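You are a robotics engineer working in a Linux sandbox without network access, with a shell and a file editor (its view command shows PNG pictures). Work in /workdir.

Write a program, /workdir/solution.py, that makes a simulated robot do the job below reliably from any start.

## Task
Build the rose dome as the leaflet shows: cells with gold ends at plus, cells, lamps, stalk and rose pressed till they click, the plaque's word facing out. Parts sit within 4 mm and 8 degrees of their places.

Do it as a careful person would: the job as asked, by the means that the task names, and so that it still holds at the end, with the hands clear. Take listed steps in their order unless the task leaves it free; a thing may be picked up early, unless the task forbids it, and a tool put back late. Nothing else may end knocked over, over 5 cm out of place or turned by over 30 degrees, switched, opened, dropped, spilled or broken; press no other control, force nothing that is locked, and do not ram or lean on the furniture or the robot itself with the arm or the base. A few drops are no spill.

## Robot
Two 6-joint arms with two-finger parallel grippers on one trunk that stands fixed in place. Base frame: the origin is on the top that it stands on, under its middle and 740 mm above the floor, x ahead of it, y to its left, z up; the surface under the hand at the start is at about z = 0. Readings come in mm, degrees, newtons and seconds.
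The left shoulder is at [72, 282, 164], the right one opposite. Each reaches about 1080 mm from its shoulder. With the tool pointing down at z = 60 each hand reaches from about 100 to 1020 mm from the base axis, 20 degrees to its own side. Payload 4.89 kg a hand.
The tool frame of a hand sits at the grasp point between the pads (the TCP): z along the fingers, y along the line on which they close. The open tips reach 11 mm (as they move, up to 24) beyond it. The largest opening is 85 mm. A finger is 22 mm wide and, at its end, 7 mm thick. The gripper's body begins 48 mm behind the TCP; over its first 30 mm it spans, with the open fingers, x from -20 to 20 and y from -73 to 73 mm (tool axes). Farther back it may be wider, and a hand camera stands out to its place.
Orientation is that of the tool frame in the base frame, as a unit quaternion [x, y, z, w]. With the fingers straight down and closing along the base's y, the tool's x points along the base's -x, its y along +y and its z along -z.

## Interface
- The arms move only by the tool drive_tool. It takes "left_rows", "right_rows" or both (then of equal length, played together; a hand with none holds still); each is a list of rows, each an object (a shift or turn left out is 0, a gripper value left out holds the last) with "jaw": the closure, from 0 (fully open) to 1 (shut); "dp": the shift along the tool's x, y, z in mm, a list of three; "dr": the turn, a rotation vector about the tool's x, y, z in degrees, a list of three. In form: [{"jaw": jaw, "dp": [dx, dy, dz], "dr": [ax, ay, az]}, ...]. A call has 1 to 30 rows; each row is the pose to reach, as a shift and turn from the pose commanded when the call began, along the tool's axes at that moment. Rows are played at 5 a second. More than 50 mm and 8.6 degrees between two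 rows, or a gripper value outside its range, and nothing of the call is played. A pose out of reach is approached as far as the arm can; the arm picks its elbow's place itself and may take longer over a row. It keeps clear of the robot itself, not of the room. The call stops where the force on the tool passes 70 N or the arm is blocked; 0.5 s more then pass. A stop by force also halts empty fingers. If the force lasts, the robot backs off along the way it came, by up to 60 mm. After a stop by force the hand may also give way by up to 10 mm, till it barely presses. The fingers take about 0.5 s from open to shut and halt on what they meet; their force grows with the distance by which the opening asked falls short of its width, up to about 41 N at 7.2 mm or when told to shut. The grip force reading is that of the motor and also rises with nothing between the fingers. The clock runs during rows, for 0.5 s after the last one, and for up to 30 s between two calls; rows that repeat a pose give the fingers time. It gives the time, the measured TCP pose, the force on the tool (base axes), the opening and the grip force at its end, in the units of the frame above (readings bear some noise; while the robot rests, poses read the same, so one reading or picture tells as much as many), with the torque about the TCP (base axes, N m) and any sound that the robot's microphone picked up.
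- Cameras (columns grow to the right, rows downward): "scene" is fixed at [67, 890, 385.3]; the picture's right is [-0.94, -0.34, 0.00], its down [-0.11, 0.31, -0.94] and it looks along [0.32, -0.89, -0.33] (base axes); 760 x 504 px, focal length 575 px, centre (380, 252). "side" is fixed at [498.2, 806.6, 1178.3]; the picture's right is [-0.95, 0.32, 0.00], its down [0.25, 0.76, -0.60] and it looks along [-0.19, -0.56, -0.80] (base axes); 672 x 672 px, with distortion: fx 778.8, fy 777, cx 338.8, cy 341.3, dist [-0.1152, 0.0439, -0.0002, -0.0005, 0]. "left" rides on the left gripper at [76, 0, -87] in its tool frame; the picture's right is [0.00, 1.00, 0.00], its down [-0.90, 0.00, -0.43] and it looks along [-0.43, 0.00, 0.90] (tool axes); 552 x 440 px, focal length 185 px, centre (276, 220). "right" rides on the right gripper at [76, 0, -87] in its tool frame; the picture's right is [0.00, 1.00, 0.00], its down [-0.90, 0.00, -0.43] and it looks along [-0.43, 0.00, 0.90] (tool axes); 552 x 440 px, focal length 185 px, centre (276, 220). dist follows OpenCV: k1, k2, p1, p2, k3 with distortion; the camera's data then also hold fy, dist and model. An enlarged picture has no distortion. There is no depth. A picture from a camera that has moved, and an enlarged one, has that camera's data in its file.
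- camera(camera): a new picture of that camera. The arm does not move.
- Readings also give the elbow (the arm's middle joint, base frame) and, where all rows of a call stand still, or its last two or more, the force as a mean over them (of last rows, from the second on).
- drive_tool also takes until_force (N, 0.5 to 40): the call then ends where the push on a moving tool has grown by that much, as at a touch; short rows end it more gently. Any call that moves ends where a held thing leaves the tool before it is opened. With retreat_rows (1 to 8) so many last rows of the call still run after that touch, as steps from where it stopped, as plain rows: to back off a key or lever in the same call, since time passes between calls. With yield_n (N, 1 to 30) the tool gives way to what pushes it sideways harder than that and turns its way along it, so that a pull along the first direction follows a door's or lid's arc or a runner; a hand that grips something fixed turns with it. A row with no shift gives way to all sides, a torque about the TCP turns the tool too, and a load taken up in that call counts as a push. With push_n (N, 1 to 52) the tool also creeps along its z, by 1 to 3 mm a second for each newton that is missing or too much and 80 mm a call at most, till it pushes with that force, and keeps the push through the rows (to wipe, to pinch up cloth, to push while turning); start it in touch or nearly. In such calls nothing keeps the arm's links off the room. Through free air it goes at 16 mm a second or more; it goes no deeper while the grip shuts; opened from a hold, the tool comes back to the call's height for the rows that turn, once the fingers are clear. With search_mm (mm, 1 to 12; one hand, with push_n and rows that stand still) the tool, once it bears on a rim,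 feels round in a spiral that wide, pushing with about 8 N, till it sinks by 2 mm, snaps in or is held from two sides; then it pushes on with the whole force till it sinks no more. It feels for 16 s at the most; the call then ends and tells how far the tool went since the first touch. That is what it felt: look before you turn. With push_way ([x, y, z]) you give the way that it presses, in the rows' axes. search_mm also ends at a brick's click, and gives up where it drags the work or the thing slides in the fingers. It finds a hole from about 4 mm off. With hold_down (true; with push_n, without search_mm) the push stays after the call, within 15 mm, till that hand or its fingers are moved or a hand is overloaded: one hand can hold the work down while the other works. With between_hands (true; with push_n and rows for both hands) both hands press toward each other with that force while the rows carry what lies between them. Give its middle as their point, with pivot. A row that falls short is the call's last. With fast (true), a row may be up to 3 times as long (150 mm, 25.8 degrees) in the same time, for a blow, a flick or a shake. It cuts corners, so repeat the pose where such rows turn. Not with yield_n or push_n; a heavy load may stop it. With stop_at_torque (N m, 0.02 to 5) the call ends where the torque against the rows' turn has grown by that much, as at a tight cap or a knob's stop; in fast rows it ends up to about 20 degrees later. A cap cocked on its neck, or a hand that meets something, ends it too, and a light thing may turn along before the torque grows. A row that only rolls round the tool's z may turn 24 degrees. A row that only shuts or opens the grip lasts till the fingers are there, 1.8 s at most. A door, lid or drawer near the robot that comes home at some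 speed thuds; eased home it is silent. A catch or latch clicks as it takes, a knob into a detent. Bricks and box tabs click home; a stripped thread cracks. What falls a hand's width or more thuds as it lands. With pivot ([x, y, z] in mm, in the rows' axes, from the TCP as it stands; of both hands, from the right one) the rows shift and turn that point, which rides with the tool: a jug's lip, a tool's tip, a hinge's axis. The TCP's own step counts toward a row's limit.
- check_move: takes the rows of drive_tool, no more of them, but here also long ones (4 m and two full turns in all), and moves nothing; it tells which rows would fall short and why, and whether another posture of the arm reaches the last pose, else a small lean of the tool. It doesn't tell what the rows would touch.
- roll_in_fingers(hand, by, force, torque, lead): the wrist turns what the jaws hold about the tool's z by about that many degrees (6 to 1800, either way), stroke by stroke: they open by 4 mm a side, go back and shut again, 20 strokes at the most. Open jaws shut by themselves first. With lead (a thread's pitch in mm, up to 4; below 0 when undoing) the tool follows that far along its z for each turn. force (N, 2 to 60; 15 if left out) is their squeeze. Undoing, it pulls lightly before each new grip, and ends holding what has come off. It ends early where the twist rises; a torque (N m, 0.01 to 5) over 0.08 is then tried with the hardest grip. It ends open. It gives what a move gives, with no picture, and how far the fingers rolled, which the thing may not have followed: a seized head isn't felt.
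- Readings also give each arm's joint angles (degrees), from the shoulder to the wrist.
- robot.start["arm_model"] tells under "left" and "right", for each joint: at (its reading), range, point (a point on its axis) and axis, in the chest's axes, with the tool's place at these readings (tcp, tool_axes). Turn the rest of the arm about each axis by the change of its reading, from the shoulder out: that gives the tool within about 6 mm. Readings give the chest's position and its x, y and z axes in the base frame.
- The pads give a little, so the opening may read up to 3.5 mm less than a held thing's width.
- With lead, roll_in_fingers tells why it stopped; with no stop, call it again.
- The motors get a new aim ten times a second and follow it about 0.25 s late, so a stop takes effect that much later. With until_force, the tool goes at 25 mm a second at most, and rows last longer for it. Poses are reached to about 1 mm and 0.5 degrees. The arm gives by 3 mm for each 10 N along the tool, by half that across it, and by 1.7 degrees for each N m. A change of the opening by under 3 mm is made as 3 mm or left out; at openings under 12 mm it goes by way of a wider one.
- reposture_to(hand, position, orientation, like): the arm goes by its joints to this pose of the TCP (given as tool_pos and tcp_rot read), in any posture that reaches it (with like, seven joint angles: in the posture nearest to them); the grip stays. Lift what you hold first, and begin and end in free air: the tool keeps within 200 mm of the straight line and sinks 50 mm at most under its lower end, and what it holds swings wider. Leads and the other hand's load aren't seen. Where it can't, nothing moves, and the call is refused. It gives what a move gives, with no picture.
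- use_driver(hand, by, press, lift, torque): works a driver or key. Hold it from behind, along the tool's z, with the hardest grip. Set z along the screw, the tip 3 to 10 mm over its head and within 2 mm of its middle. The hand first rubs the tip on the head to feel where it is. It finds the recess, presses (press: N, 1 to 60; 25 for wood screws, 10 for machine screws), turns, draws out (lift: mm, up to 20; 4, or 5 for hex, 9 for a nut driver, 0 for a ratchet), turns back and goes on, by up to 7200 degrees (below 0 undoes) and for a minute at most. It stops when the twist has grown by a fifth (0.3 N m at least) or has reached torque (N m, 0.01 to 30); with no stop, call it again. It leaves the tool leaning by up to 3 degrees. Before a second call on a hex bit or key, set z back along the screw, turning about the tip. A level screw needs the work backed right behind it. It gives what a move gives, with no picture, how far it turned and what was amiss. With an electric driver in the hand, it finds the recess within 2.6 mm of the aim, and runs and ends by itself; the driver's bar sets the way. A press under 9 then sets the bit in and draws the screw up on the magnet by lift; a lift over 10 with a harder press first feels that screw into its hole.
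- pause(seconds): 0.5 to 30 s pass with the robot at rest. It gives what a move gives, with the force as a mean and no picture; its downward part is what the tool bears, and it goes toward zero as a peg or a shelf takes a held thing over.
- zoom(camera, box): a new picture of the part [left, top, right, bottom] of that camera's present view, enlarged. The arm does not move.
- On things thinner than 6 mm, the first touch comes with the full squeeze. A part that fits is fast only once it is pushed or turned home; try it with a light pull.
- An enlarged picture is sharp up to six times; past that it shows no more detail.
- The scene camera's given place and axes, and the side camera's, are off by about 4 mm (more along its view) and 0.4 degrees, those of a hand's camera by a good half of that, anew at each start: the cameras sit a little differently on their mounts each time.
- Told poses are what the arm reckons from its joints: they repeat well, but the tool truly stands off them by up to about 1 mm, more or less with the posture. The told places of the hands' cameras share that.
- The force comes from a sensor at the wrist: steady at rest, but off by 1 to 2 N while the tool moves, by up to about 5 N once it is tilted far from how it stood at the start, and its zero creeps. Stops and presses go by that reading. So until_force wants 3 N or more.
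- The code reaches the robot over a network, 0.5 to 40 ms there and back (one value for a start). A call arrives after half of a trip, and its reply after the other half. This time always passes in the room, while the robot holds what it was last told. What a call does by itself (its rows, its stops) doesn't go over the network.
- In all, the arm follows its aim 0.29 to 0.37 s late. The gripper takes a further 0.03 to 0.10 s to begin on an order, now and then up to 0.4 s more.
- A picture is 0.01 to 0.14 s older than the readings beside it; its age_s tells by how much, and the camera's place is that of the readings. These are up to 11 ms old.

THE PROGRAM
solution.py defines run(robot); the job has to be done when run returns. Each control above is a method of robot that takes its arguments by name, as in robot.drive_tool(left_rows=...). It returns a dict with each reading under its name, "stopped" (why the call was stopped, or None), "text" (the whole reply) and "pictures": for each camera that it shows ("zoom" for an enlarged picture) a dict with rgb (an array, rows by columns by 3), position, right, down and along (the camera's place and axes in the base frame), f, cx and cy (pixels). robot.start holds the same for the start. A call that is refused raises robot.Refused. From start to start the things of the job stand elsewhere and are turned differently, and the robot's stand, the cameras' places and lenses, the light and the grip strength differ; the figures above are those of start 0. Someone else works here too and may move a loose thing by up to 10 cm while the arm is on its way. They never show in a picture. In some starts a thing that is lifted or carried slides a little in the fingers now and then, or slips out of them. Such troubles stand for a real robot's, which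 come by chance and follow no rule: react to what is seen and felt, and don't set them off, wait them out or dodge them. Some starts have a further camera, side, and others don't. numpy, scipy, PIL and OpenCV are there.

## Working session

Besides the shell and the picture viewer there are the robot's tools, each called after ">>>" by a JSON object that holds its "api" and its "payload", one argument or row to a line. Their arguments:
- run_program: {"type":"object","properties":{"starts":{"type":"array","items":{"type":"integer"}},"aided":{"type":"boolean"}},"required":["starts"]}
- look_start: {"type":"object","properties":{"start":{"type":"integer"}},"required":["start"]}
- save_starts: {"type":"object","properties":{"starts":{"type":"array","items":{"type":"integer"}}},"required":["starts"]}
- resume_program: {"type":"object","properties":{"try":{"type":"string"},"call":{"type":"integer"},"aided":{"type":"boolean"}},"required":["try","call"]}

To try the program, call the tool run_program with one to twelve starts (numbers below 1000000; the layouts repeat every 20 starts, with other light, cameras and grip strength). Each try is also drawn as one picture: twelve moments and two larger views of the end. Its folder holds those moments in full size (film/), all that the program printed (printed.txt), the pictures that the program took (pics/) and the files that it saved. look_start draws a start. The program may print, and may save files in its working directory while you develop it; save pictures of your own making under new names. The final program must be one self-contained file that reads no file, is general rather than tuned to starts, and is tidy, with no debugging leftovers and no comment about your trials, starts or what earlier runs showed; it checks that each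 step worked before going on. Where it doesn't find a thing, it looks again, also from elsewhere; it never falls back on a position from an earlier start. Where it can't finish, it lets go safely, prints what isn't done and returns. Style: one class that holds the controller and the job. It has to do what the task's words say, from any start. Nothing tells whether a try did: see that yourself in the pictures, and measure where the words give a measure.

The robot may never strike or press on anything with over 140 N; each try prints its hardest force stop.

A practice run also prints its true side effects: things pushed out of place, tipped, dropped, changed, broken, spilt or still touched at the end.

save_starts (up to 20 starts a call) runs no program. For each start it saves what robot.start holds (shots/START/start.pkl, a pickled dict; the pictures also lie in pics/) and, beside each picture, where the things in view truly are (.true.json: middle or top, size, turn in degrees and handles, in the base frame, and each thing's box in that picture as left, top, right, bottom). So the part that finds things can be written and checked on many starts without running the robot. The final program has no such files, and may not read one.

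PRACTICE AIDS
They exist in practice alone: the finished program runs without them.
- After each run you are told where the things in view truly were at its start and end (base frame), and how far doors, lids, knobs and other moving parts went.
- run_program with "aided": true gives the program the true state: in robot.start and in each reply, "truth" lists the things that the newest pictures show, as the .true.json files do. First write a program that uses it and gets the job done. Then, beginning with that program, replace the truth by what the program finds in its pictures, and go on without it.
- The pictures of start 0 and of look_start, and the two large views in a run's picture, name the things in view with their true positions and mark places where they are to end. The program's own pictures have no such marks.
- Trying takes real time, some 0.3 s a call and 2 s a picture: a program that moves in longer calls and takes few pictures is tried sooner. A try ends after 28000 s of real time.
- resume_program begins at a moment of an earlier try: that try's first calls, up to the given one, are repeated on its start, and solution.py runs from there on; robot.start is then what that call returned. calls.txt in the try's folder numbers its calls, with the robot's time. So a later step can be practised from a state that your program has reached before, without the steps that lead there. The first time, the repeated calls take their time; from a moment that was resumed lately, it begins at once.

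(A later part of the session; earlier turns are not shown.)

```bash
cd /workdir && ls && ls src dev && wc src/* && cat mk.sh && cat src/a_head.py
```

```text
dev
mk.sh
pics
runs
shots
solution.py
src
src_bak1
src_bak2
start0
tools_dump.py
dev:
base0.py
base1.py
data.py
dims.py
ed.py
geo.py
js.py
l.sh
lampstat.py
mock.py
mont.py
ov.py
pk.py
quick.py
sheet.py
t.py
vis.py
x_cells.py
x_collect.py
x_debug.py
x_drop.py
x_resume.py
x_survey.py

src:
a_head.py
b_parts.py
b_vision.py
c_motion.py
d_look.py
e_job.py
z_run.py
  159   698  5111 src/a_head.py
  223  1714 12456 src/b_parts.py
  267  1692 13752 src/b_vision.py
  216  1294 11394 src/c_motion.py
  195  1389 11847 src/d_look.py
  381  2260 20924 src/e_job.py
    3     3    52 src/z_run.py
 1444  9050 75536 total
#!/bin/bash
# mk.sh [debug-file ...]
cd /workdir/src; cat a_head.py b_vision.py b_parts.py c_motion.py d_look.py e_job.py z_run.py > ../solution.py; cd ..
for f in "$@"; do cat dev/$f >> solution.py; done
python3 -c "import ast;ast.parse(open('/workdir/solution.py').read())" && wc -l solution.py
"""Builds the rose dome: cells, moss deck, lamps, stalk, leaf collar, rose, plaque and glass dome.

Lengths are in mm, angles in degrees, forces in N. A pose is a 4x4 matrix in the robot's base frame.
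"""
import contextlib
import itertools
from types import SimpleNamespace

import cv2
import numpy as np
from scipy.spatial.transform import Rotation

X, Y, Z = np.eye(3)
HANDS = ("left", "right")
SIDE = {"left": 1, "right": -1}
OTHER = {"left": "right", "right": "left"}


# ---------------------------------------------------------------- geometry

def unit(v):
    v = np.asarray(v, float)
    return v / np.maximum(np.linalg.norm(v, axis=-1, keepdims=True), 1e-9)


def length(v):
    return np.linalg.norm(v, axis=-1)


def heading(angle):
    return np.array([np.cos(np.radians(angle)), np.sin(np.radians(angle)), 0.0])


def bearing(v):
    return np.degrees(np.arctan2(v[1], v[0]))


def angle_between(a, b):
    return np.degrees(np.arccos(np.clip(unit(a) @ unit(b), -1, 1)))


def wrap(angle, period=360):
    return (angle + period / 2) % period - period / 2


def shift(*v):
    pose = np.eye(4)
    pose[:3, 3] = v if len(v) == 3 else v[0]
    return pose


def turn(axis, angle=1.0):
    """Rotation about the axis by the angle times the axis' length."""
    pose = np.eye(4)
    pose[:3, :3] = cv2.Rodrigues(np.radians(np.asarray(axis, float) * angle))[0]
    return pose


def frame(origin, z, x):
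    """Pose at the origin with the given z axis and its x axis as near to x as can be."""
    z = unit(z)
    y = unit(np.cross(z, x))
    pose = shift(origin)
    pose[:3, :3] = np.column_stack([np.cross(y, z), y, z])
    return pose


def inverse(pose):
    back = np.eye(4)
    back[:3, :3] = pose[:3, :3].T
    back[:3, 3] = -pose[:3, :3].T @ pose[:3, 3]
    return back


def place(pose, points=(0, 0, 0)):
    return np.asarray(points, float) @ pose[:3, :3].T + pose[:3, 3]


def twist(pose):
    """Shift and rotation vector of a pose."""
    return pose[:3, 3].copy(), Rotation.from_matrix(pose[:3, :3]).as_rotvec(degrees=True)


def apart(pose, other):
    """How far two poses are apart, a degree counting as a millimetre."""
    return length(np.concatenate(twist(inverse(pose) @ other)))


def between(start, goal, step=40.0):
    """Poses along the straight line to the goal, the start left out."""
    move, spin = twist(inverse(start) @ goal)
    count = int(max(1, np.ceil(length(move) / step), np.ceil(length(spin) / 7.0)))
    return [start @ shift(move * k / count) @ turn(spin, k / count) for k in range(1, count + 1)]


def thinned(poses, count):
    return [poses[int(round(k))] for k in np.linspace(0, len(poses) - 1, min(count, len(poses)) + 1)[1:]]


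def raised(pose, height):
    return shift(0, 0, height) @ pose


def drawn_back(tool, distance):
    return tool @ shift(0, 0, -distance)


def moved_spheres(pose, spheres):
    return np.column_stack([place(pose, spheres[:, :3]), spheres[:, 3]])


def lathe(*profile, at=(0, 0)):
    """Points on circles given as (radius, height)."""
    around = np.linspace(0, 2 * np.pi, 60, endpoint=False)
    return np.vstack([np.column_stack([at[0] + r * np.cos(around), at[1] + r * np.sin(around), np.full(60, z)])
                      for r, z in profile])


def cuboid(xs, ys, zs):
    return np.array(list(itertools.product(xs, ys, zs)), float)


# ---------------------------------------------------------------- the hand

PAD, TIP, WIDEST = 11.0, 24.0, 85.0


def tool_down(point, yaw=0.0, lean=0.0):
    """Tool pose with the fingers down and the camera behind them as seen along the yaw."""
    return shift(point) @ turn(Z, yaw) @ turn(Y, 180.0 - lean)


def finger_reach(opening):
    """How far the finger tips stand beyond the TCP."""
    return np.interp(opening, [0, 9, 17, 25, 34.4, 51, 68.5, 85], [23.8, 24.2, 24.1, 23.8, 23, 20.7, 16.9, 10.8])


def finger_spheres(opening):
    """Small spheres (x, y, z, radius) that outline the fingers in the tool's frame."""
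    section = [(0, 0, 0), (3.2, 0, 0), (6.4, 0, 0), (0, 6, 1), (6.4, 6, 1), (12.8, 6, 1),
               (0, 14, 1.5), (12.8, 14, 1.5), (0, 25, 1.5), (12.8, 25, 1.5), (14, 36, 6)]
    return np.array([(x, side * (opening / 2 + out), finger_reach(opening) - back, radius)
                     for x in np.linspace(-PAD, PAD, 5) for side in (1, -1) for out, back, radius in section])


def gripper_spheres(opening):
    knuckle = 41 + 11 * opening / WIDEST
    return np.array([(0, y, -63, 22) for y in (-knuckle, -20, 20, knuckle)]
                    + [(0, 0, -105, 44), (45, 0, -100, 22), (80, 0, -98, 26)], float)


def finger_solids(opening):
    """Convex pieces that cover the fingers as their camera sees them."""
    half, tip, across = opening / 2, finger_reach(opening), (-PAD - 0.5, PAD + 0.5)
    pieces = [cuboid(across, (half - 0.3, half + 7), (tip + 0.4, tip - 38)),
              cuboid(across, (half, half + 13.5), (tip - 5, tip - 38)),
              np.vstack([cuboid((-14, 14), (half + 4, half + 26), (tip - 24,)), cuboid((-20, 20), (12, 75), (-55,))])]
    return [piece * (1, side, 1) for piece in pieces for side in (1, -1)]
```

```bash
cd /workdir && cat src/b_parts.py
```

```text
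# ---------------------------------------------------------------- the kit

def solid(colour, points, count=40, slack=0.25):
    """A convex piece of a part. slack: how far its true outline may stray from the model's."""
    return SimpleNamespace(colour=colour, points=points, count=count, slack=slack, sign=1, flat=0)


def patch(colour, points, count=20, sign=1, slack=0.25):
    """A level patch that is seen from above; with sign=-1 it is a gap in that colour."""
    return SimpleNamespace(colour=colour, points=points, count=count, slack=slack, sign=sign, flat=1)


def leaf(way):
    along = np.array([6.5, 11, 17, 24, 32, 40, 49.3])
    half = np.array([2.2, 7.6, 11.5, 13.5, 12.6, 8.8, 0])
    rise = np.array([2.9, 4.8, 7.3, 9.5, 9.8, 10, 8.4])
    return np.vstack([np.column_stack([way * along, side * half, rise]) for side in (1, -1)])


def post(radius, low, high, at=(0, 0), bore=None):
    return (*at, 0, 0, radius, low, high, radius - bore if bore else np.inf)


def slab(half, low, high, at=(0, 0)):
    return (*at, *half, 0, low, high, np.inf)


def pinch(low, lean=0, across=0.0):
    """Tool pose in a part's frame, with the finger tips' lowest corner at the height low.

    The tool leans in the plane of its pads; the part's axis passes the tips by across off their middle.
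    """
    tool = tool_down((0, 0, 0), 0, lean) @ shift(-across, 0, -TIP)
    return raised(tool, low - place(tool, [(-PAD, 0, TIP), (PAD, 0, TIP)])[:, 2].min())


def pinch_standing(low, leans, price=0.0):
    return [(price, pinch(low, lean, 7 * np.tan(np.radians(lean)))) for lean in leans]


def pinch_lying(low, radius, prices):
    """Slanted grips of a lying rod that stay off what it lies on and let the rod be set upright."""
    return [(price, pinch(low, lean, (radius - 1.2) / np.cos(np.radians(lean)) - PAD)) for lean, price in prices.items()]


def pinch_across(height, depth, price=0.0):
    """Grips square to the axis, with the finger tips that far past it."""
    return [(price, drawn_back(tool_down((0, 0, height), 0, 90), TIP - depth) @ turn(Z, roll)) for roll in (0, 180)]


def pinch_ball(height, depth):
    """Grips of a ball on the axis from all sides, with the finger tips that far past its middle."""
    return [(0.3 * (lean != 0), drawn_back(tool_down((0, 0, height), 0, lean), TIP - depth)) for lean in range(-165, 181, 15)]


def pinch_ends(size, depth, aside):
    """Grips of a rod by its two ends, with the pads' middle that far beside its axis."""
    tool = shift(0, aside, size / 2) @ drawn_back(tool_down((0, 0, 0), 0, 90), TIP - depth)
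    return [(2.5, tool @ turn(Z, roll), size) for roll in (90, -90)]


def kind_of(name, shapes, hull, **traits):
    """A kind of thing, in a frame whose z is its axis and points up once it is fitted.

    colour, contrasts, breadth, bridge, area, marked, spot: the patch that it makes in a picture, the gaps in that,
    the shapes that make it and their middle. rests: how it may lie (attitude, height of the spot, yaws to the patch's long axis).
    hull: posts and slabs that hold it. spins: the turns about its axis that leave it as it is.
    grips: (price, tool pose). width: between the pads. squeeze, release: the openings that hold it and free it.
    entry: how far over its seat it meets the rim of what takes it. hover: from how high it must come straight down.
    inside: below which height over its seat it has passed that rim. early: how high over its seat it is let go.
    play: how far off it may be and still get past the rim. press: how hard it may be pressed while it is held.
    button: for a part that clicks, the height of the face to press on and the fingers' opening for that.
    """
    usual = dict(contrasts=(0.5,), bridge=3, marked=(0,), spread=(20, 20, 8, 20, 20, 40), spins=range(0, 360, 15), spot=(0, 0, 0),
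                 grips=(), laid=UPRIGHT, squeeze=0, early=0, press=0, button=None, hover=30, play=0.7)
    kind = SimpleNamespace(name=name, shapes=shapes, hull=np.array(hull, float), **{**usual, **traits})
    kind.grips = [(*grip, kind.width)[:3] for grip in kind.grips]
    kind.round = len(kind.spins) > 2
    kind.skin = np.vstack([shape.points[::3] if len(shape.points) > 20 else shape.points for shape in shapes])
    kind.size = np.ptp(kind.skin, axis=0).max()
    return kind


def board_of(name, blocks, others):
    shapes = [patch("light", cuboid((x - 15, x + 15), (y - 15, y + 15), (20,)), 24) for x, y in blocks]
    hull = [slab((150, 120), 0, BOARD), *[slab((15, 15), 0, 20, at) for at in blocks], *others]
    return kind_of(name, [solid("dark", cuboid((-150, 150), (-120, 120), (0, BOARD)), 120, 0.5), *shapes], hull,
                   colour="dark", face=shift(0, 0, BOARD), half=(150, 120))


BOARD = 8
SOCKETS = (-36, 0, 36)
BAYS = (28, -28)
UPRIGHT, LYING = np.eye(4), turn(Y, 90)
EITHER_WAY, ANY_WAY = (0, 180), range(0, 360, 45)
ON_TABLE = (20, 20, 0.01, 0.01, 0.01, 20)

LEAFLET = SimpleNamespace(colour="white", face=turn(Y, -54) @ shift(163, 0, 0), half=(163, 210), height=265, depth=200)
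BOARDS = {
    "left": board_of("parts board", [(-45, 45), (-45, -45)],
                     [slab((13, 3), 0, 16, (-110, y)) for y in (-61, -29, 29, 61)]),
    "right": board_of("trimmings board", [(-25, 75)],
                      [post(2.5, 0, 21, (-25, -35)), post(2.5, 0, 21, (-105, 70)), slab((7, 18), 0, 18, (-105, -40))])}

BASE = kind_of("base", [
    solid("walnut", lathe((66.7, 0), (69.6, 3), (69.6, 27), (66.7, 30)), 90),
    solid("walnut", cuboid((-31.7, 31.7), (-96.6, -60), (0, 16)), 50),
    patch("dark", cuboid((-25.8, 25.8), (-87.35, -84.6), (16,)), 24),
    *[patch("dark", lathe((2.75 if x == 0 else 2.2, 30), at=(x, 0)), 20) for x in SOCKETS],
    *[patch("light", cuboid((26 * x, 29 * x), (21.5 * y, 34.5 * y), (20.1,)), 10) for x in (1, -1) for y in (1, -1)]],
    [post(70, 0, 6), post(70, 0, 24, bore=49), post(70, 0, 30, bore=61), slab((32, 14), 0, 16, (0, -83)),
     *[post(8, 0, 30, (x, 0)) for x in SOCKETS]],
    colour="redwood", breadth=190, area=(9000, 24000), marked=(0, 1), spot=(0, -8, 18), spins=(0,),
    rests=[(UPRIGHT, 14, range(0, 360, 15))], spread=ON_TABLE)
CELL = kind_of("cell", [
    solid("blue", lathe((6.95, -25), (6.95, 10.75)), 60),
    solid("brass", lathe((6.95, 10.75), (6.95, 23.6)), 30)],
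    [post(7, -25, 25)],
    colour="blue", breadth=40, area=(120, 750), spot=(0, 0, -7), rests=[(LYING, 7, EITHER_WAY)],
    spins=np.arange(0, 360, 7.5), grips=pinch_across(0, 4.5) + pinch_across(0, 3, 2),
    laid=LYING, width=14, release=17.5, early=6, entry=13.5, inside=8.5, button=(7, 0))
DECK = kind_of("deck", [
    solid("green", lathe((52.55, 0.8), (52.55, 3.9)), 90),
    *[patch("green", lathe((8.7, 3.9), at=(x, 0)), 24, sign=-1) for x in (-35.9, 35.9)],
    solid("green", lathe((15, 3.9), (15, 18))),
    patch("green", lathe((8.45, 18.2)), 20, sign=-1)],
    [post(53, 0, 4), post(15, 4, 18)],
    colour="green", breadth=150, area=(4500, 11000), spot=(0, 0, 4), spins=EITHER_WAY,
    rests=[(UPRIGHT, 6, range(0, 180, 15))],
    grips=[(abs(yaw) / 90, turn(Z, yaw) @ pinch(7)) for yaw in range(-90, 90, 15)], width=30, release=40, entry=6, inside=3)
LAMP = kind_of("lamp", [
    solid("white", lathe((7, 9.9), (7, 24)), 44),
    solid("white", lathe((0.9, 0.2), (1.7, 1.7), (1.7, 9.9)), 16, 0.4),
    solid("brass", lathe((5, 24), (4.7, 27), (1.8, 29)), 24)],
    [post(2, 0, 10), post(7, 10, 24), post(5, 24, 29)],
    colour="white", contrasts=(0.4, 0.9, 1.6), breadth=26, area=(70, 400), spot=(0, 0, 16.5), rests=[(LYING, 7, ANY_WAY)],
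    spread=(20, 20, 8, 5, 5, 40),
    grips=pinch_lying(10.2, 7, {30: 0, 38: 0.4, 24: 0.5, 46: 1.2}) + pinch_standing(12, (0,))
    + pinch_across(17, 4) + pinch_across(11, 4, 1) + pinch_across(23, 4, 1) + pinch_ends(29, 4, 6) + pinch_ends(29, 4, -6),
    laid=LYING, width=14, release=22, entry=10, inside=8.2, press=18, button=(29, 0))
STALK = kind_of("stalk", [
    solid("green", lathe((6.4, 10.8), (6.4, 35)), 44),
    solid("green", lathe((2.4, 35), (2.4, 72.7), (1, 75.7)), 50)],
    [post(6.5, 10, 35), post(2.5, 0, 76)],
    colour="green", breadth=40, area=(80, 800), marked=(0, 1), spot=(0, 0, 34),
    rests=[(UPRIGHT, 40, (0,)), (LYING, 6, EITHER_WAY)],
    grips=[(*grip, 5) for grip in pinch_standing(37, (0, 15, -15))]
    + pinch_lying(23, 6.4, {30: 1, 38: 1.4}) + pinch_across(24, 4),
    laid=LYING, width=13, release=22, entry=10, inside=8.2, press=18, button=(35, 8.5), hover=35)
COLLAR = kind_of("collar", [
    solid("green", lathe((6.6, 0), (6.6, 16.2)), 40),
    *[solid("green", leaf(way), 36, 0.5) for way in (1, -1)],
    patch("dark", lathe((2.7, 16.2)), 20)],
    [post(6.5, 0, 16), *[post(r, 4, 11, (x, 0)) for x, r in ((-38, 11), (-22, 13.5), (22, 13.5), (38, 11))]],
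    colour="green", breadth=60, bridge=8, area=(300, 2300), marked=(0, 1, 2), spot=(0, 0, 8), spins=EITHER_WAY,
    rests=[(UPRIGHT, 8, (0,)), (turn(X, 55), 8, EITHER_WAY), (turn(Y, 15), 8, EITHER_WAY)],
    grips=[(0, pinch(5.5)), (1, pinch(8)),
           *[(2, turn(Z, yaw) @ pinch(9.5, lean, 8 * np.sign(lean)))
             for yaw in (90, 60, 120) for lean in (0, 20, -20, 35, -35, 50, -50)]],
    width=13, release=24, entry=42, inside=3, hover=55, play=1.3)
ROSE = kind_of("rose", [
    solid("red", lathe((10, 12), (15.7, 19), (20.7, 28), (23.4, 38), (23.7, 45), (20.9, 51)), 60, 1.2),
    solid("green", lathe((8.3, 0), (8.3, 11)), 50)],
    [post(8.5, 0, 12), post(25, 12, 53)],
    colour="red", breadth=90, area=(1000, 2600), spot=(0, 0, 35), spread=(20, 20, 8, 2, 2, 40),
    rests=[(UPRIGHT, 35, (0,)), (turn(Y, 68), 24, ANY_WAY), (turn(Y, 180), 18, (0,))], grips=pinch_ball(39, 13),
    laid=turn(Y, 68), width=50, squeeze=44, release=62, entry=11, inside=7.5, play=1.3, press=14, button=(52, 0))
PLAQUE = kind_of("plaque", [
    solid("brass", cuboid((-24.85, 24.85), (-1.05, 1.05), (0.3, 27.9)), 90),
    solid(None, cuboid((-19, 19), (-7, 7), (0, 10)))],
    [slab((25, 1), 0, 28)],
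    colour="brass", contrasts=(0.4,), breadth=60, area=(50, 1600), spot=(0, 0, 19), spins=(0,),
    rests=[(UPRIGHT, 23, (0,)), (turn(X, 90), 1, (0,))],
    grips=[(0, turn(Z, yaw) @ pinch(19.5, lean)) for yaw in EITHER_WAY for lean in (20, -20, 28, -28, 36, -36, 44, -44)],
    width=2, release=14, entry=10, inside=3.5)
DOME = kind_of("dome", [
    solid("brass", lathe((10.7, 142.7), (10.7, 156.9), (5, 160)), 40, 0.4),
    solid("brass", lathe((59.3, 1.7), (59.3, 9.3)), 100)],
    [post(60, 0, 125), post(45, 125, 143), post(11, 143, 160)],
    colour="brass", contrasts=(0.4,), breadth=60, area=(150, 800), spot=(0, 0, 151), rests=[(UPRIGHT, 153, (0,))],
    grips=pinch_standing(143, (0,)), width=21.5, release=40, entry=6, inside=3, hover=130)
PARTS = (DOME, DECK, ROSE, COLLAR, CELL, STALK, LAMP, PLAQUE)

STEPS = (*[(CELL, frame((0, bay, 13.5), X, -Z)) for bay in BAYS], (DECK, shift(0, 0, 24)),
         (LAMP, shift(SOCKETS[0], 0, 20)), (LAMP, shift(SOCKETS[2], 0, 20)), (STALK, shift(0, 0, 20)),
         (COLLAR, shift(0, 0, 54.5)), (ROSE, shift(0, 0, 85.5)), (PLAQUE, shift(0, -86, 6) @ turn(X, -2.5)), (DOME, shift(0, 0, 24)))

PARKING_SPOT = (250, 200, 650)
SURVEY_SPOTS = ((340, 270, 450), (400, 120, 420), (400, 400, 420))
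CAMERA_PLAY = (1.6, 1.6, 3.2, 0.25, 0.25, 0.25)
IN_FINGERS = (2, 0.8, 2, 1, 5, 1)
APPROACH, LIFT, OVERHEAD, CRAMPED = 45, 40, 70, 290
STIFFNESS, JAMMED, HARDEST_PRESS = 2.7, 12, 52
SURE, SHOWN, WORD_CONTRAST = 0.45, 0.36, 0.15
ATTEMPTS, TAPS = 10, 14
TAP_SPOTS = cuboid(*[np.arange(-5, 5.1, 0.25)] * 2, (0,))


def spot_of(thing):
    return place(thing.pose, thing.kind.spot)


def hands_for(thing):
    """Both hands, the nearer first."""
    return HANDS if spot_of(thing)[1] > 0 else HANDS[::-1]


def distance_to(thing, points):
    """How far the points are from the thing's hull; below zero inside it."""
    local, hull = place(inverse(thing.pose), points)[:, None], thing.kind.hull
    aside = abs(local[..., :2] - hull[:, :2]) - hull[:, 2:4]
    out = length(np.maximum(aside, 0)) + np.minimum(aside.max(-1), 0) - hull[:, 4]
    out = np.maximum(out, -out - hull[:, 7])
    over = np.maximum(hull[:, 5] - local[..., 2], local[..., 2] - hull[:, 6])
    return np.where((out > 0) & (over > 0), np.hypot(out, over), np.maximum(out, over)).min(1)


def centred(grip, planned):
    """The grip as the closing pads leave it: as planned across them, as it was along them."""
    move = place(grip) - place(planned)
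    return shift(move * (1, 0, 1)) @ planned
```

```bash
cd /workdir && cat src/e_job.py
```

```text
    # ------------------------------------------------------------ planning

    def in_reach(self, hand, options):
        """The options, the cheapest first, whose poses the arm can go through."""
        refused = []
        for option in sorted(options, key=lambda option: option.price):
            wrist = place(drawn_back(option.tool, 200))
            if sum(length(wrist - other) < 20 for other in refused) < 2 and len(refused) < 16:
                self.park(OTHER[hand])
                if self.route(hand, option.poses[0], option.opening, option.poses[1:]):
                    yield option
                else:
                    refused.append(wrist)

    def effort(self, hand, tool):
        cramp = max(0, CRAMPED - 20 - length(self.outreach(hand, tool)))
        return angle_between(tool[:3, 2], -Z) / 40 + abs(self.roll_of(hand, tool)) / 200 + cramp / 40

    def grasps(self, hand, thing):
        """The ways to take the thing where it lies."""
        kind, options = thing.kind, []
        for (style, (price, grip, width)), spin in itertools.product(enumerate(kind.grips), kind.spins):
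            tool = thing.pose @ turn(Z, spin) @ grip
            poses = [drawn_back(tool, APPROACH), tool, raised(tool, LIFT)]
            if tool[2, 2] > -0.35 or not all(self.arm_clear(hand, pose, width + 12, ignore=thing) for pose in poses):
                continue
            price += self.effort(hand, tool) + 3 * sum(apart(tool, other) < 12 for other in self.failed_grasps)
            for play, narrow in ((12, 0), (7, 0.5), (4, 1.5)):
                gap = self.clearance(moved_spheres(tool, finger_spheres(width + play)), ignore=thing)
                if gap > -2.5:
                    options.append(SimpleNamespace(price=price + narrow + 2 * max(0, 0.5 - gap), tool=tool, poses=poses,
                                                   opening=width + play, style=style, width=width,
                                                   grip=inverse(turn(Z, spin) @ grip)))
                if gap > 0.5:
                    break
        return options

    def placings(self, hand, kind, grip, pose):
        """The ways to bring a part that is held in this grip to the pose."""
        options = []
        for spin in kind.spins:
            tool = pose @ turn(Z, spin) @ inverse(grip)
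            poses = [raised(tool, kind.hover), tool, drawn_back(tool, APPROACH)]
            if tool[2, 2] < -0.35 and all(self.arm_clear(hand, step, kind.release, margin=1.0) for step in poses):
                gap = self.clearance(moved_spheres(raised(tool, kind.early), finger_spheres(kind.release - 3)))
                if gap > -2.5:
                    options.append(SimpleNamespace(price=self.effort(hand, tool) + max(0, 0.5 - gap), tool=tool, poses=poses,
                                                   opening=kind.release, spin=spin))
        return options

    def placing(self, hand, kind, grip, pose):
        return next(self.in_reach(hand, self.placings(hand, kind, grip, pose)), None)

    def direct_grasp(self, hand, thing, seat, dearest=np.inf):
        """A grasp with which the part can be taken straight to its seat, or None."""
        kind, goal, options = thing.kind, self.base.pose @ seat, []
        prices = {}
        for grasp in self.grasps(hand, thing):
            if grasp.style not in prices:
                prices[grasp.style] = min((way.price for way in self.placings(hand, kind, grasp.grip, goal)), default=np.inf)
            if grasp.price < dearest and prices[grasp.style] < np.inf:
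                grasp.price += prices[grasp.style]
                options.append(grasp)
        return next((grasp for grasp in self.in_reach(hand, options) if self.placing(hand, kind, grasp.grip, goal)), None)

    def laying_grasp(self, hand, thing):
        """A grasp with which the part can be laid down in its handy attitude, or None."""
        kind, options = thing.kind, self.grasps(hand, thing)
        for grasp in options:
            tilt = min(angle_between((kind.laid @ turn(Z, spin) @ inverse(grasp.grip))[:3, 2], -Z) for spin in kind.spins)
            grasp.price += (tilt / 55) ** 4
        return next(self.in_reach(hand, options), None)

    def free_spots(self, hand, radius):
        """Level places with that much room on the hand's side, the handiest first."""
        disc = cuboid(np.arange(-radius, radius, 4), np.arange(-radius, radius, 4), (2,))
        disc = disc[length(disc) < radius]
        grid = cuboid(range(220, 500, 40), SIDE[hand] * np.arange(60, 500, 40), (0, BOARD))
        for spot in sorted(grid, key=lambda spot: length(spot - (380, 250 * SIDE[hand], 0))):
            if np.all(abs(self.gaps(spot + disc) - 2) < 0.5):
                yield spot

    def resting(self, hand, seat):
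        """A way to lay the held part down from where it can be taken to its seat; failing that, any way."""
        kind, grip = self.held[hand].kind, self.held[hand].grip
        spots = list(itertools.islice(self.free_spots(hand, kind.size / 2 + 22), 0, 12, 3))
        for handy, spot, yaw in itertools.product((True, False), spots, range(0, 360, 30)):
            pose = turn(Z, yaw) @ kind.laid
            pose = shift(spot - (*place(pose, kind.spot)[:2], place(pose, kind.skin)[:, 2].min())) @ pose
            if self.placings(hand, kind, grip, pose) and (
                    not handy or self.direct_grasp(hand, SimpleNamespace(kind=kind, pose=pose), seat, dearest=2.6)):
                way = self.placing(hand, kind, grip, pose)
                if way:
                    return way
        return None

    # ------------------------------------------------------------ handling a part

    def pick(self, hand, thing, grasp):
        """Takes the thing and lifts it, checking that it is still there and then that it is held."""
        kind = thing.kind
        if not self.travel(hand, grasp.poses[0], grasp.opening):
            raise RuntimeError("there is no way to the " + kind.name)
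        view = self.look(hand, spot_of(thing), 1.3 * kind.size + 25)
        pose, support, _ = fit(kind, thing.pose, [view], (1.2, 1.2, 0.9, 0.5, 0.5, 2), (4, 2, 1.2))
        if support < 0.35 or length(place(pose, kind.spot) - spot_of(thing)) > 3.5:
            raise RuntimeError("the %s is no longer where it was" % kind.name)
        tool = pose @ inverse(grasp.grip)
        self.failed_grasps.append(grasp.tool)
        if not self.move(hand, drawn_back(tool, 18), step=5, until_force=5):
            self.anchor(hand)
            self.move(hand, tool, step=2, until_force=4)
        short = length(place(tool) - place(self.aim[hand]))
        if short > 2.5:
            raise RuntimeError("the fingers met something on their way to the " + kind.name)
        self.set_opening(hand, kind.squeeze)
        grip = inverse(self.measured(hand)) @ pose
        if not max(0.6, grasp.width - 3.5) < self.width(hand) < grasp.width + 4:
            raise RuntimeError("the fingers did not close on the " + kind.name)
        self.failed_grasps.pop()
        self.loose = [other for other in self.loose if other is not thing]
        self.held[hand] = SimpleNamespace(kind=kind, grip=centred(grip, grasp.grip), width=self.width(hand))
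        self.move(hand, raised(self.aim[hand], LIFT), step=6)

    def holding(self, hand):
        return self.held[hand] is not None and self.width(hand) > max(0.6, self.held[hand].width - 7)

    def check_grip(self, hand):
        """Measures how the part sits in the fingers."""
        held = self.held[hand]
        if not self.holding(hand):
            raise RuntimeError("the %s slipped out of the fingers" % held.kind.name)
        view = self.look(hand, place(self.measured(hand) @ held.grip, held.kind.skin.mean(0)), 1.3 * held.kind.size + 25)
        view.camera = self.mount[hand]
        held.grip = fit(held.kind, held.grip, [view], IN_FINGERS, (6, 4, 2, 1.2))[0]

    def refit_base(self, hand):
        """Measures the base from where the hand stands; tells whether it is still in its place."""
        view = self.look(hand, place(self.base.pose, BASE.spot), 190, self.assembly(hand))
        pose, support, _ = fit(BASE, raised(self.base.pose, -self.base.pose[2, 3]), [view], (3, 3, 0.7, 0.01, 0.01, 2))
        if support > SURE:
            self.base.pose = pose
        return support > SURE

    def hover(self, hand, seat):
        """Brings the held part over the seat, following the base if that has been moved; returns the way in."""
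        held = self.held[hand]
        for spot in SURVEY_SPOTS:
            way = self.placing(hand, held.kind, held.grip, self.base.pose @ seat)
            if way is None:
                raise RuntimeError("the %s can't be brought to its place as it is held" % held.kind.name)
            if not self.travel(hand, raised(way.poses[0], OVERHEAD)) or self.refit_base(hand):
                if self.travel(hand, way.poses[0]) and self.refit_base(hand):
                    return way
            self.survey(hand, spot)
        raise RuntimeError("the base is not to be seen")

    def insert(self, hand, seat):
        """Brings the held part to the seat and feels it in."""
        held, way = self.held[hand], self.hover(hand, seat)
        kind, self.clicked = held.kind, False
        odds = (1 + (length(TAP_SPOTS) / 1.5) ** 2) ** -2
        for _ in range(3):
            self.check_grip(hand)
            goal = self.base.pose @ seat @ turn(Z, way.spin) @ inverse(held.grip)
            self.move(hand, raised(goal, max(kind.entry + 9, self.aim[hand][2, 3] - goal[2, 3])), step=5)
            blocked = self.move(hand, raised(goal, kind.entry + 6), step=5, until_force=4)
            if not blocked and self.tap_in(hand, goal, odds) and self.press_in(hand, seat):
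                return
            self.move(hand, raised(self.aim[hand], 15 + self.push(hand) / STIFFNESS), step=3)
            if not self.refit_base(hand):
                way = self.hover(hand, seat)
        raise RuntimeError("the %s does not go into its place" % kind.name)

    def tap_in(self, hand, goal, odds):
        """Taps the held part down round the goal, where the odds are best; tells whether it got past the rim."""
        kind = self.held[hand].kind
        hits = lambda spot: 0.9 * np.exp(-(length((TAP_SPOTS - spot)[:, :2]) / kind.play) ** 4)
        for _ in range(TAPS):
            target = shift(max(TAP_SPOTS, key=lambda spot: hits(spot) @ odds)) @ goal
            self.anchor(hand)
            clear = raised(self.aim[hand], max(0, goal[2, 3] + kind.entry + 5 - self.aim[hand][2, 3]))
            self.drive(hand, between(self.aim[hand], clear, 5) + [raised(target, kind.entry + 5), raised(target, kind.entry + 3)])
            touched = self.move(hand, raised(target, -4), step=1.2, until_force=4)
            offset = place(self.measured(hand)) - place(goal)
            if self.clicked or offset[2] < kind.inside:
                return touched or self.clicked
            odds *= 1 - hits(offset)
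        return False

    def press_in(self, hand, seat):
        """Presses the held part as hard as the grip allows; tells whether it has clicked or still sits in its place."""
        held = self.held[hand]
        if held.kind.press:
            self.press(hand, held.kind.press, (self.measured(hand) @ held.grip)[2, 3] - seat[2, 3] + 3)
            if not self.clicked:
                self.check_grip(hand)
        pose, goal = self.measured(hand) @ held.grip, self.base.pose @ seat
        return self.clicked or (-3 < pose[2, 3] - goal[2, 3] < held.kind.inside and angle_between(pose[:3, 2], goal[:3, 2]) < 12)

    def press(self, hand, force, depth, circle=0):
        """Presses down step by step till a click comes, up to that force and depth; circling frees a part that jams."""
        floor = self.measured(hand)[2, 3] - depth
        while not self.clicked and self.push(hand) < force and self.measured(hand)[2, 3] > floor:
            goal = raised(self.aim[hand], -2)
            ways = range(0, 360, 45) if circle and self.push(hand) > JAMMED else ()
            self.drive(hand, [raised(goal, 1), *[shift(circle * heading(way)) @ goal for way in ways], goal, goal])

    def press_from_above(self, hand, step):
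        """Presses a part that lies in its place home with the finger tips; tells whether it went home."""
        kind, (height, opening) = step.kind, step.kind.button
        top = place(self.base.pose @ step.seat) + (height + TIP) * Z
        usual = bearing(-self.aim[hand][:3, 0])
        tools = (tool_down(top, usual + yaw) for yaw in sorted(range(-150, 181, 30), key=abs))
        tool = next((tool for tool in tools if self.travel(hand, raised(tool, kind.entry + 12))), None)
        if tool is None:
            raise RuntimeError("there is no way to press on the " + kind.name)
        self.set_opening(hand, opening)
        self.move(hand, raised(tool, -3), step=1.5, until_force=4)
        self.press(hand, HARDEST_PRESS, self.measured(hand)[2, 3] - top[2] + 3, circle=2)
        proud = self.measured(hand)[2, 3] - top[2]
        self.let_go(hand, opening)
        return self.clicked or abs(proud) < 1

    def leave(self, hand):
        """Lets go of the part in its place. The plaque is first leant on the back of its slot, or it may topple."""
        kind = self.held[hand].kind
        if kind is PLAQUE:
            self.move(hand, shift(1.4 * self.base.pose[:3, 1]) @ self.aim[hand], step=0.7)
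        if kind.early and not self.clicked:
            self.move(hand, raised(self.aim[hand], kind.early / 2), step=3)
        self.let_go(hand, kind.release)

    def let_go(self, hand, opening):
        """Eases off, opens the fingers and takes them away; they open wider if they drag something along."""
        self.move(hand, raised(self.aim[hand], max(0, self.push(hand) - 2) / STIFFNESS), step=3)
        self.held[hand], start = None, self.aim[hand]
        for wider in (0, 6, 12):
            self.set_opening(hand, opening + wider)
            if not self.withdraw(hand):
                return
            self.move(hand, start, step=3)
        raise RuntimeError("the %s hand does not come free" % hand)

    def withdraw(self, hand):
        """Draws the fingers back or, where the arm can't, lifts them; tells whether they caught on something."""
        try:
            return self.move(hand, drawn_back(self.aim[hand], APPROACH), step=5, until_force=4)
        except RuntimeError:
            return self.move(hand, raised(self.aim[hand], LIFT), step=5, until_force=4)

    def set_down(self, hand, seat):
        """Lays the held part on a free place."""
        kind = self.held[hand].kind
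        way = self.resting(hand, seat)
        if way and self.travel(hand, way.poses[0]):
            self.move(hand, raised(way.tool, 8), step=5, until_force=4)
        self.move(hand, raised(self.aim[hand], -self.aim[hand][2, 3]), step=2, until_force=3)
        self.loose.append(SimpleNamespace(kind=kind, pose=self.measured(hand) @ self.held[hand].grip, score=1.0))
        self.let_go(hand, self.width(hand) + 10)

    def in_place(self, step):
        """Looks, if need be also from elsewhere, whether the part is where it was put."""
        kind, hand = step.kind, step.hand
        proud = 4 if kind.button and not self.clicked else 0
        size = 1.3 * kind.size + 25
        for spot in (None, *SURVEY_SPOTS[:2]):
            if spot:
                self.survey(hand, spot)
                self.look_around(hand, place(self.base.pose @ step.seat, kind.spot), size, (60,))
            self.refit_base(hand)
            goal = raised(self.base.pose @ step.seat, proud)
            view = self.look(hand, place(goal, kind.skin.mean(0)), size)
            pose, support, _ = fit(kind, goal, [view], (2, 2, 0.5 + proud / 4, 4, 4, 1.5), (5, 3, 2, 1.2))
            straight = angle_between(pose[:3, 2], goal[:3, 2]) < (18 if kind.button else 8)
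            if support > SHOWN and straight and length(place(pose, kind.spot) - place(goal, kind.spot)) < 4:
                return True
        return False

    # ------------------------------------------------------------ the job

    def find(self, step):
        """Looks for a loose part for this step, also from elsewhere, and picks the handiest."""
        kind = self.sought = step.kind
        tried = lambda thing: sum(length(spot_of(thing) - point) < 20 for point in self.tried)
        known = lambda least: sorted((thing for thing in self.loose if thing.kind is kind and thing.score > least),
                                     key=lambda thing: length(spot_of(thing) - place(self.base.pose)) + 300 * tried(thing))
        for spot in SURVEY_SPOTS:
            hands = hands_for(known(SURE)[0]) if known(SURE) else HANDS
            self.survey(hands[0], spot)
            if not known(SURE) or hands_for(known(SURE)[0]) != hands:
                self.survey(hands[1], spot)
            if step.begun or not known(SURE):
                self.search_base(step)
            for thing in known(SURE) or known(0):
                self.tried.append(spot_of(thing))
                return thing
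        raise RuntimeError("no %s is to be seen" % kind.name)

    def lies_in_seat(self, thing, seat):
        kind, offset = thing.kind, place(thing.pose) - place(self.base.pose @ seat)
        turned = min(length(twist(inverse(self.base.pose @ seat @ turn(Z, spin)) @ thing.pose)[1]) for spin in kind.spins)
        return length(offset[:2]) < 3 and -3 < offset[2] < kind.inside and turned < (18 if kind.button else 5)

    def fetch(self, step):
        """Puts the step's part in its place or, where no grasp allows that, lays it down more handily."""
        kind, thing = step.kind, self.find(step)
        hands = hands_for(thing)
        if not self.examine(hands[0], thing):
            raise RuntimeError("the %s is not where it seemed to be" % kind.name)
        if kind is PLAQUE:
            self.face_word_out(hands[0], thing)
        if self.lies_in_seat(thing, step.seat):
            self.loose = [other for other in self.loose if other is not thing]
            step.hand, self.clicked = hands[0], False
            return
        for dearest, hand in itertools.product((3.5, 6), hands):
            grasp = self.direct_grasp(hand, thing, step.seat, dearest)
            if grasp:
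                self.pick(hand, thing, grasp)
                step.begun = True
                self.insert(hand, step.seat)
                step.hand = hand
                self.leave(hand)
                return
        for hand in hands:
            grasp = self.laying_grasp(hand, thing)
            if grasp:
                self.pick(hand, thing, grasp)
                self.set_down(hand, step.seat)
                return
        raise RuntimeError("the %s can't be taken as it lies" % kind.name)

    def secure(self, step):
        """Checks that the part is in its place and clicks it home if it has not clicked yet."""
        if not self.in_place(step):
            step.hand = None
            raise RuntimeError("the %s has not stayed in its place" % step.kind.name)
        if step.kind.button and not self.clicked and not self.press_from_above(step.hand, step):
            step.hand = None
            raise RuntimeError("the %s does not click home" % step.kind.name)
        step.done = True

    def recover(self, step):
        """Empties the hands and lifts them clear."""
        for hand in HANDS:
            with contextlib.suppress(*self.troubles):
                if self.holding(hand) and not step.hand:
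                    self.move(hand, raised(self.aim[hand], LIFT), step=8)
                    self.set_down(hand, step.seat)
                self.held[hand] = None
                if self.aim[hand][2, 3] < 200:
                    self.set_opening(hand, min(WIDEST, self.width(hand) + 8))
                    self.move(hand, raised(self.aim[hand], LIFT), step=8)

    def carry_out(self, step):
        for _ in range(ATTEMPTS):
            try:
                if not step.hand:
                    self.fetch(step)
                if step.hand:
                    return self.secure(step)
            except self.troubles as trouble:
                print("Trying again:", trouble)
                self.recover(step)
        raise RuntimeError("the %s could not be fitted" % step.kind.name)

    def build(self):
        try:
            self.take_stock()
            self.calibrate("right")
            self.read_poles(self.calibrate("left")[0])
            for step in self.steps:
                self.carry_out(step)
        except self.troubles as trouble:
            print("Giving up:", trouble)
        for hand in HANDS:
            with contextlib.suppress(*self.troubles):
                self.park(hand)
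        missing = [step.kind.name for step in self.steps if not step.done]
        print("Not fitted: " + ", ".join(missing) if missing else "The rose dome is built.")
```

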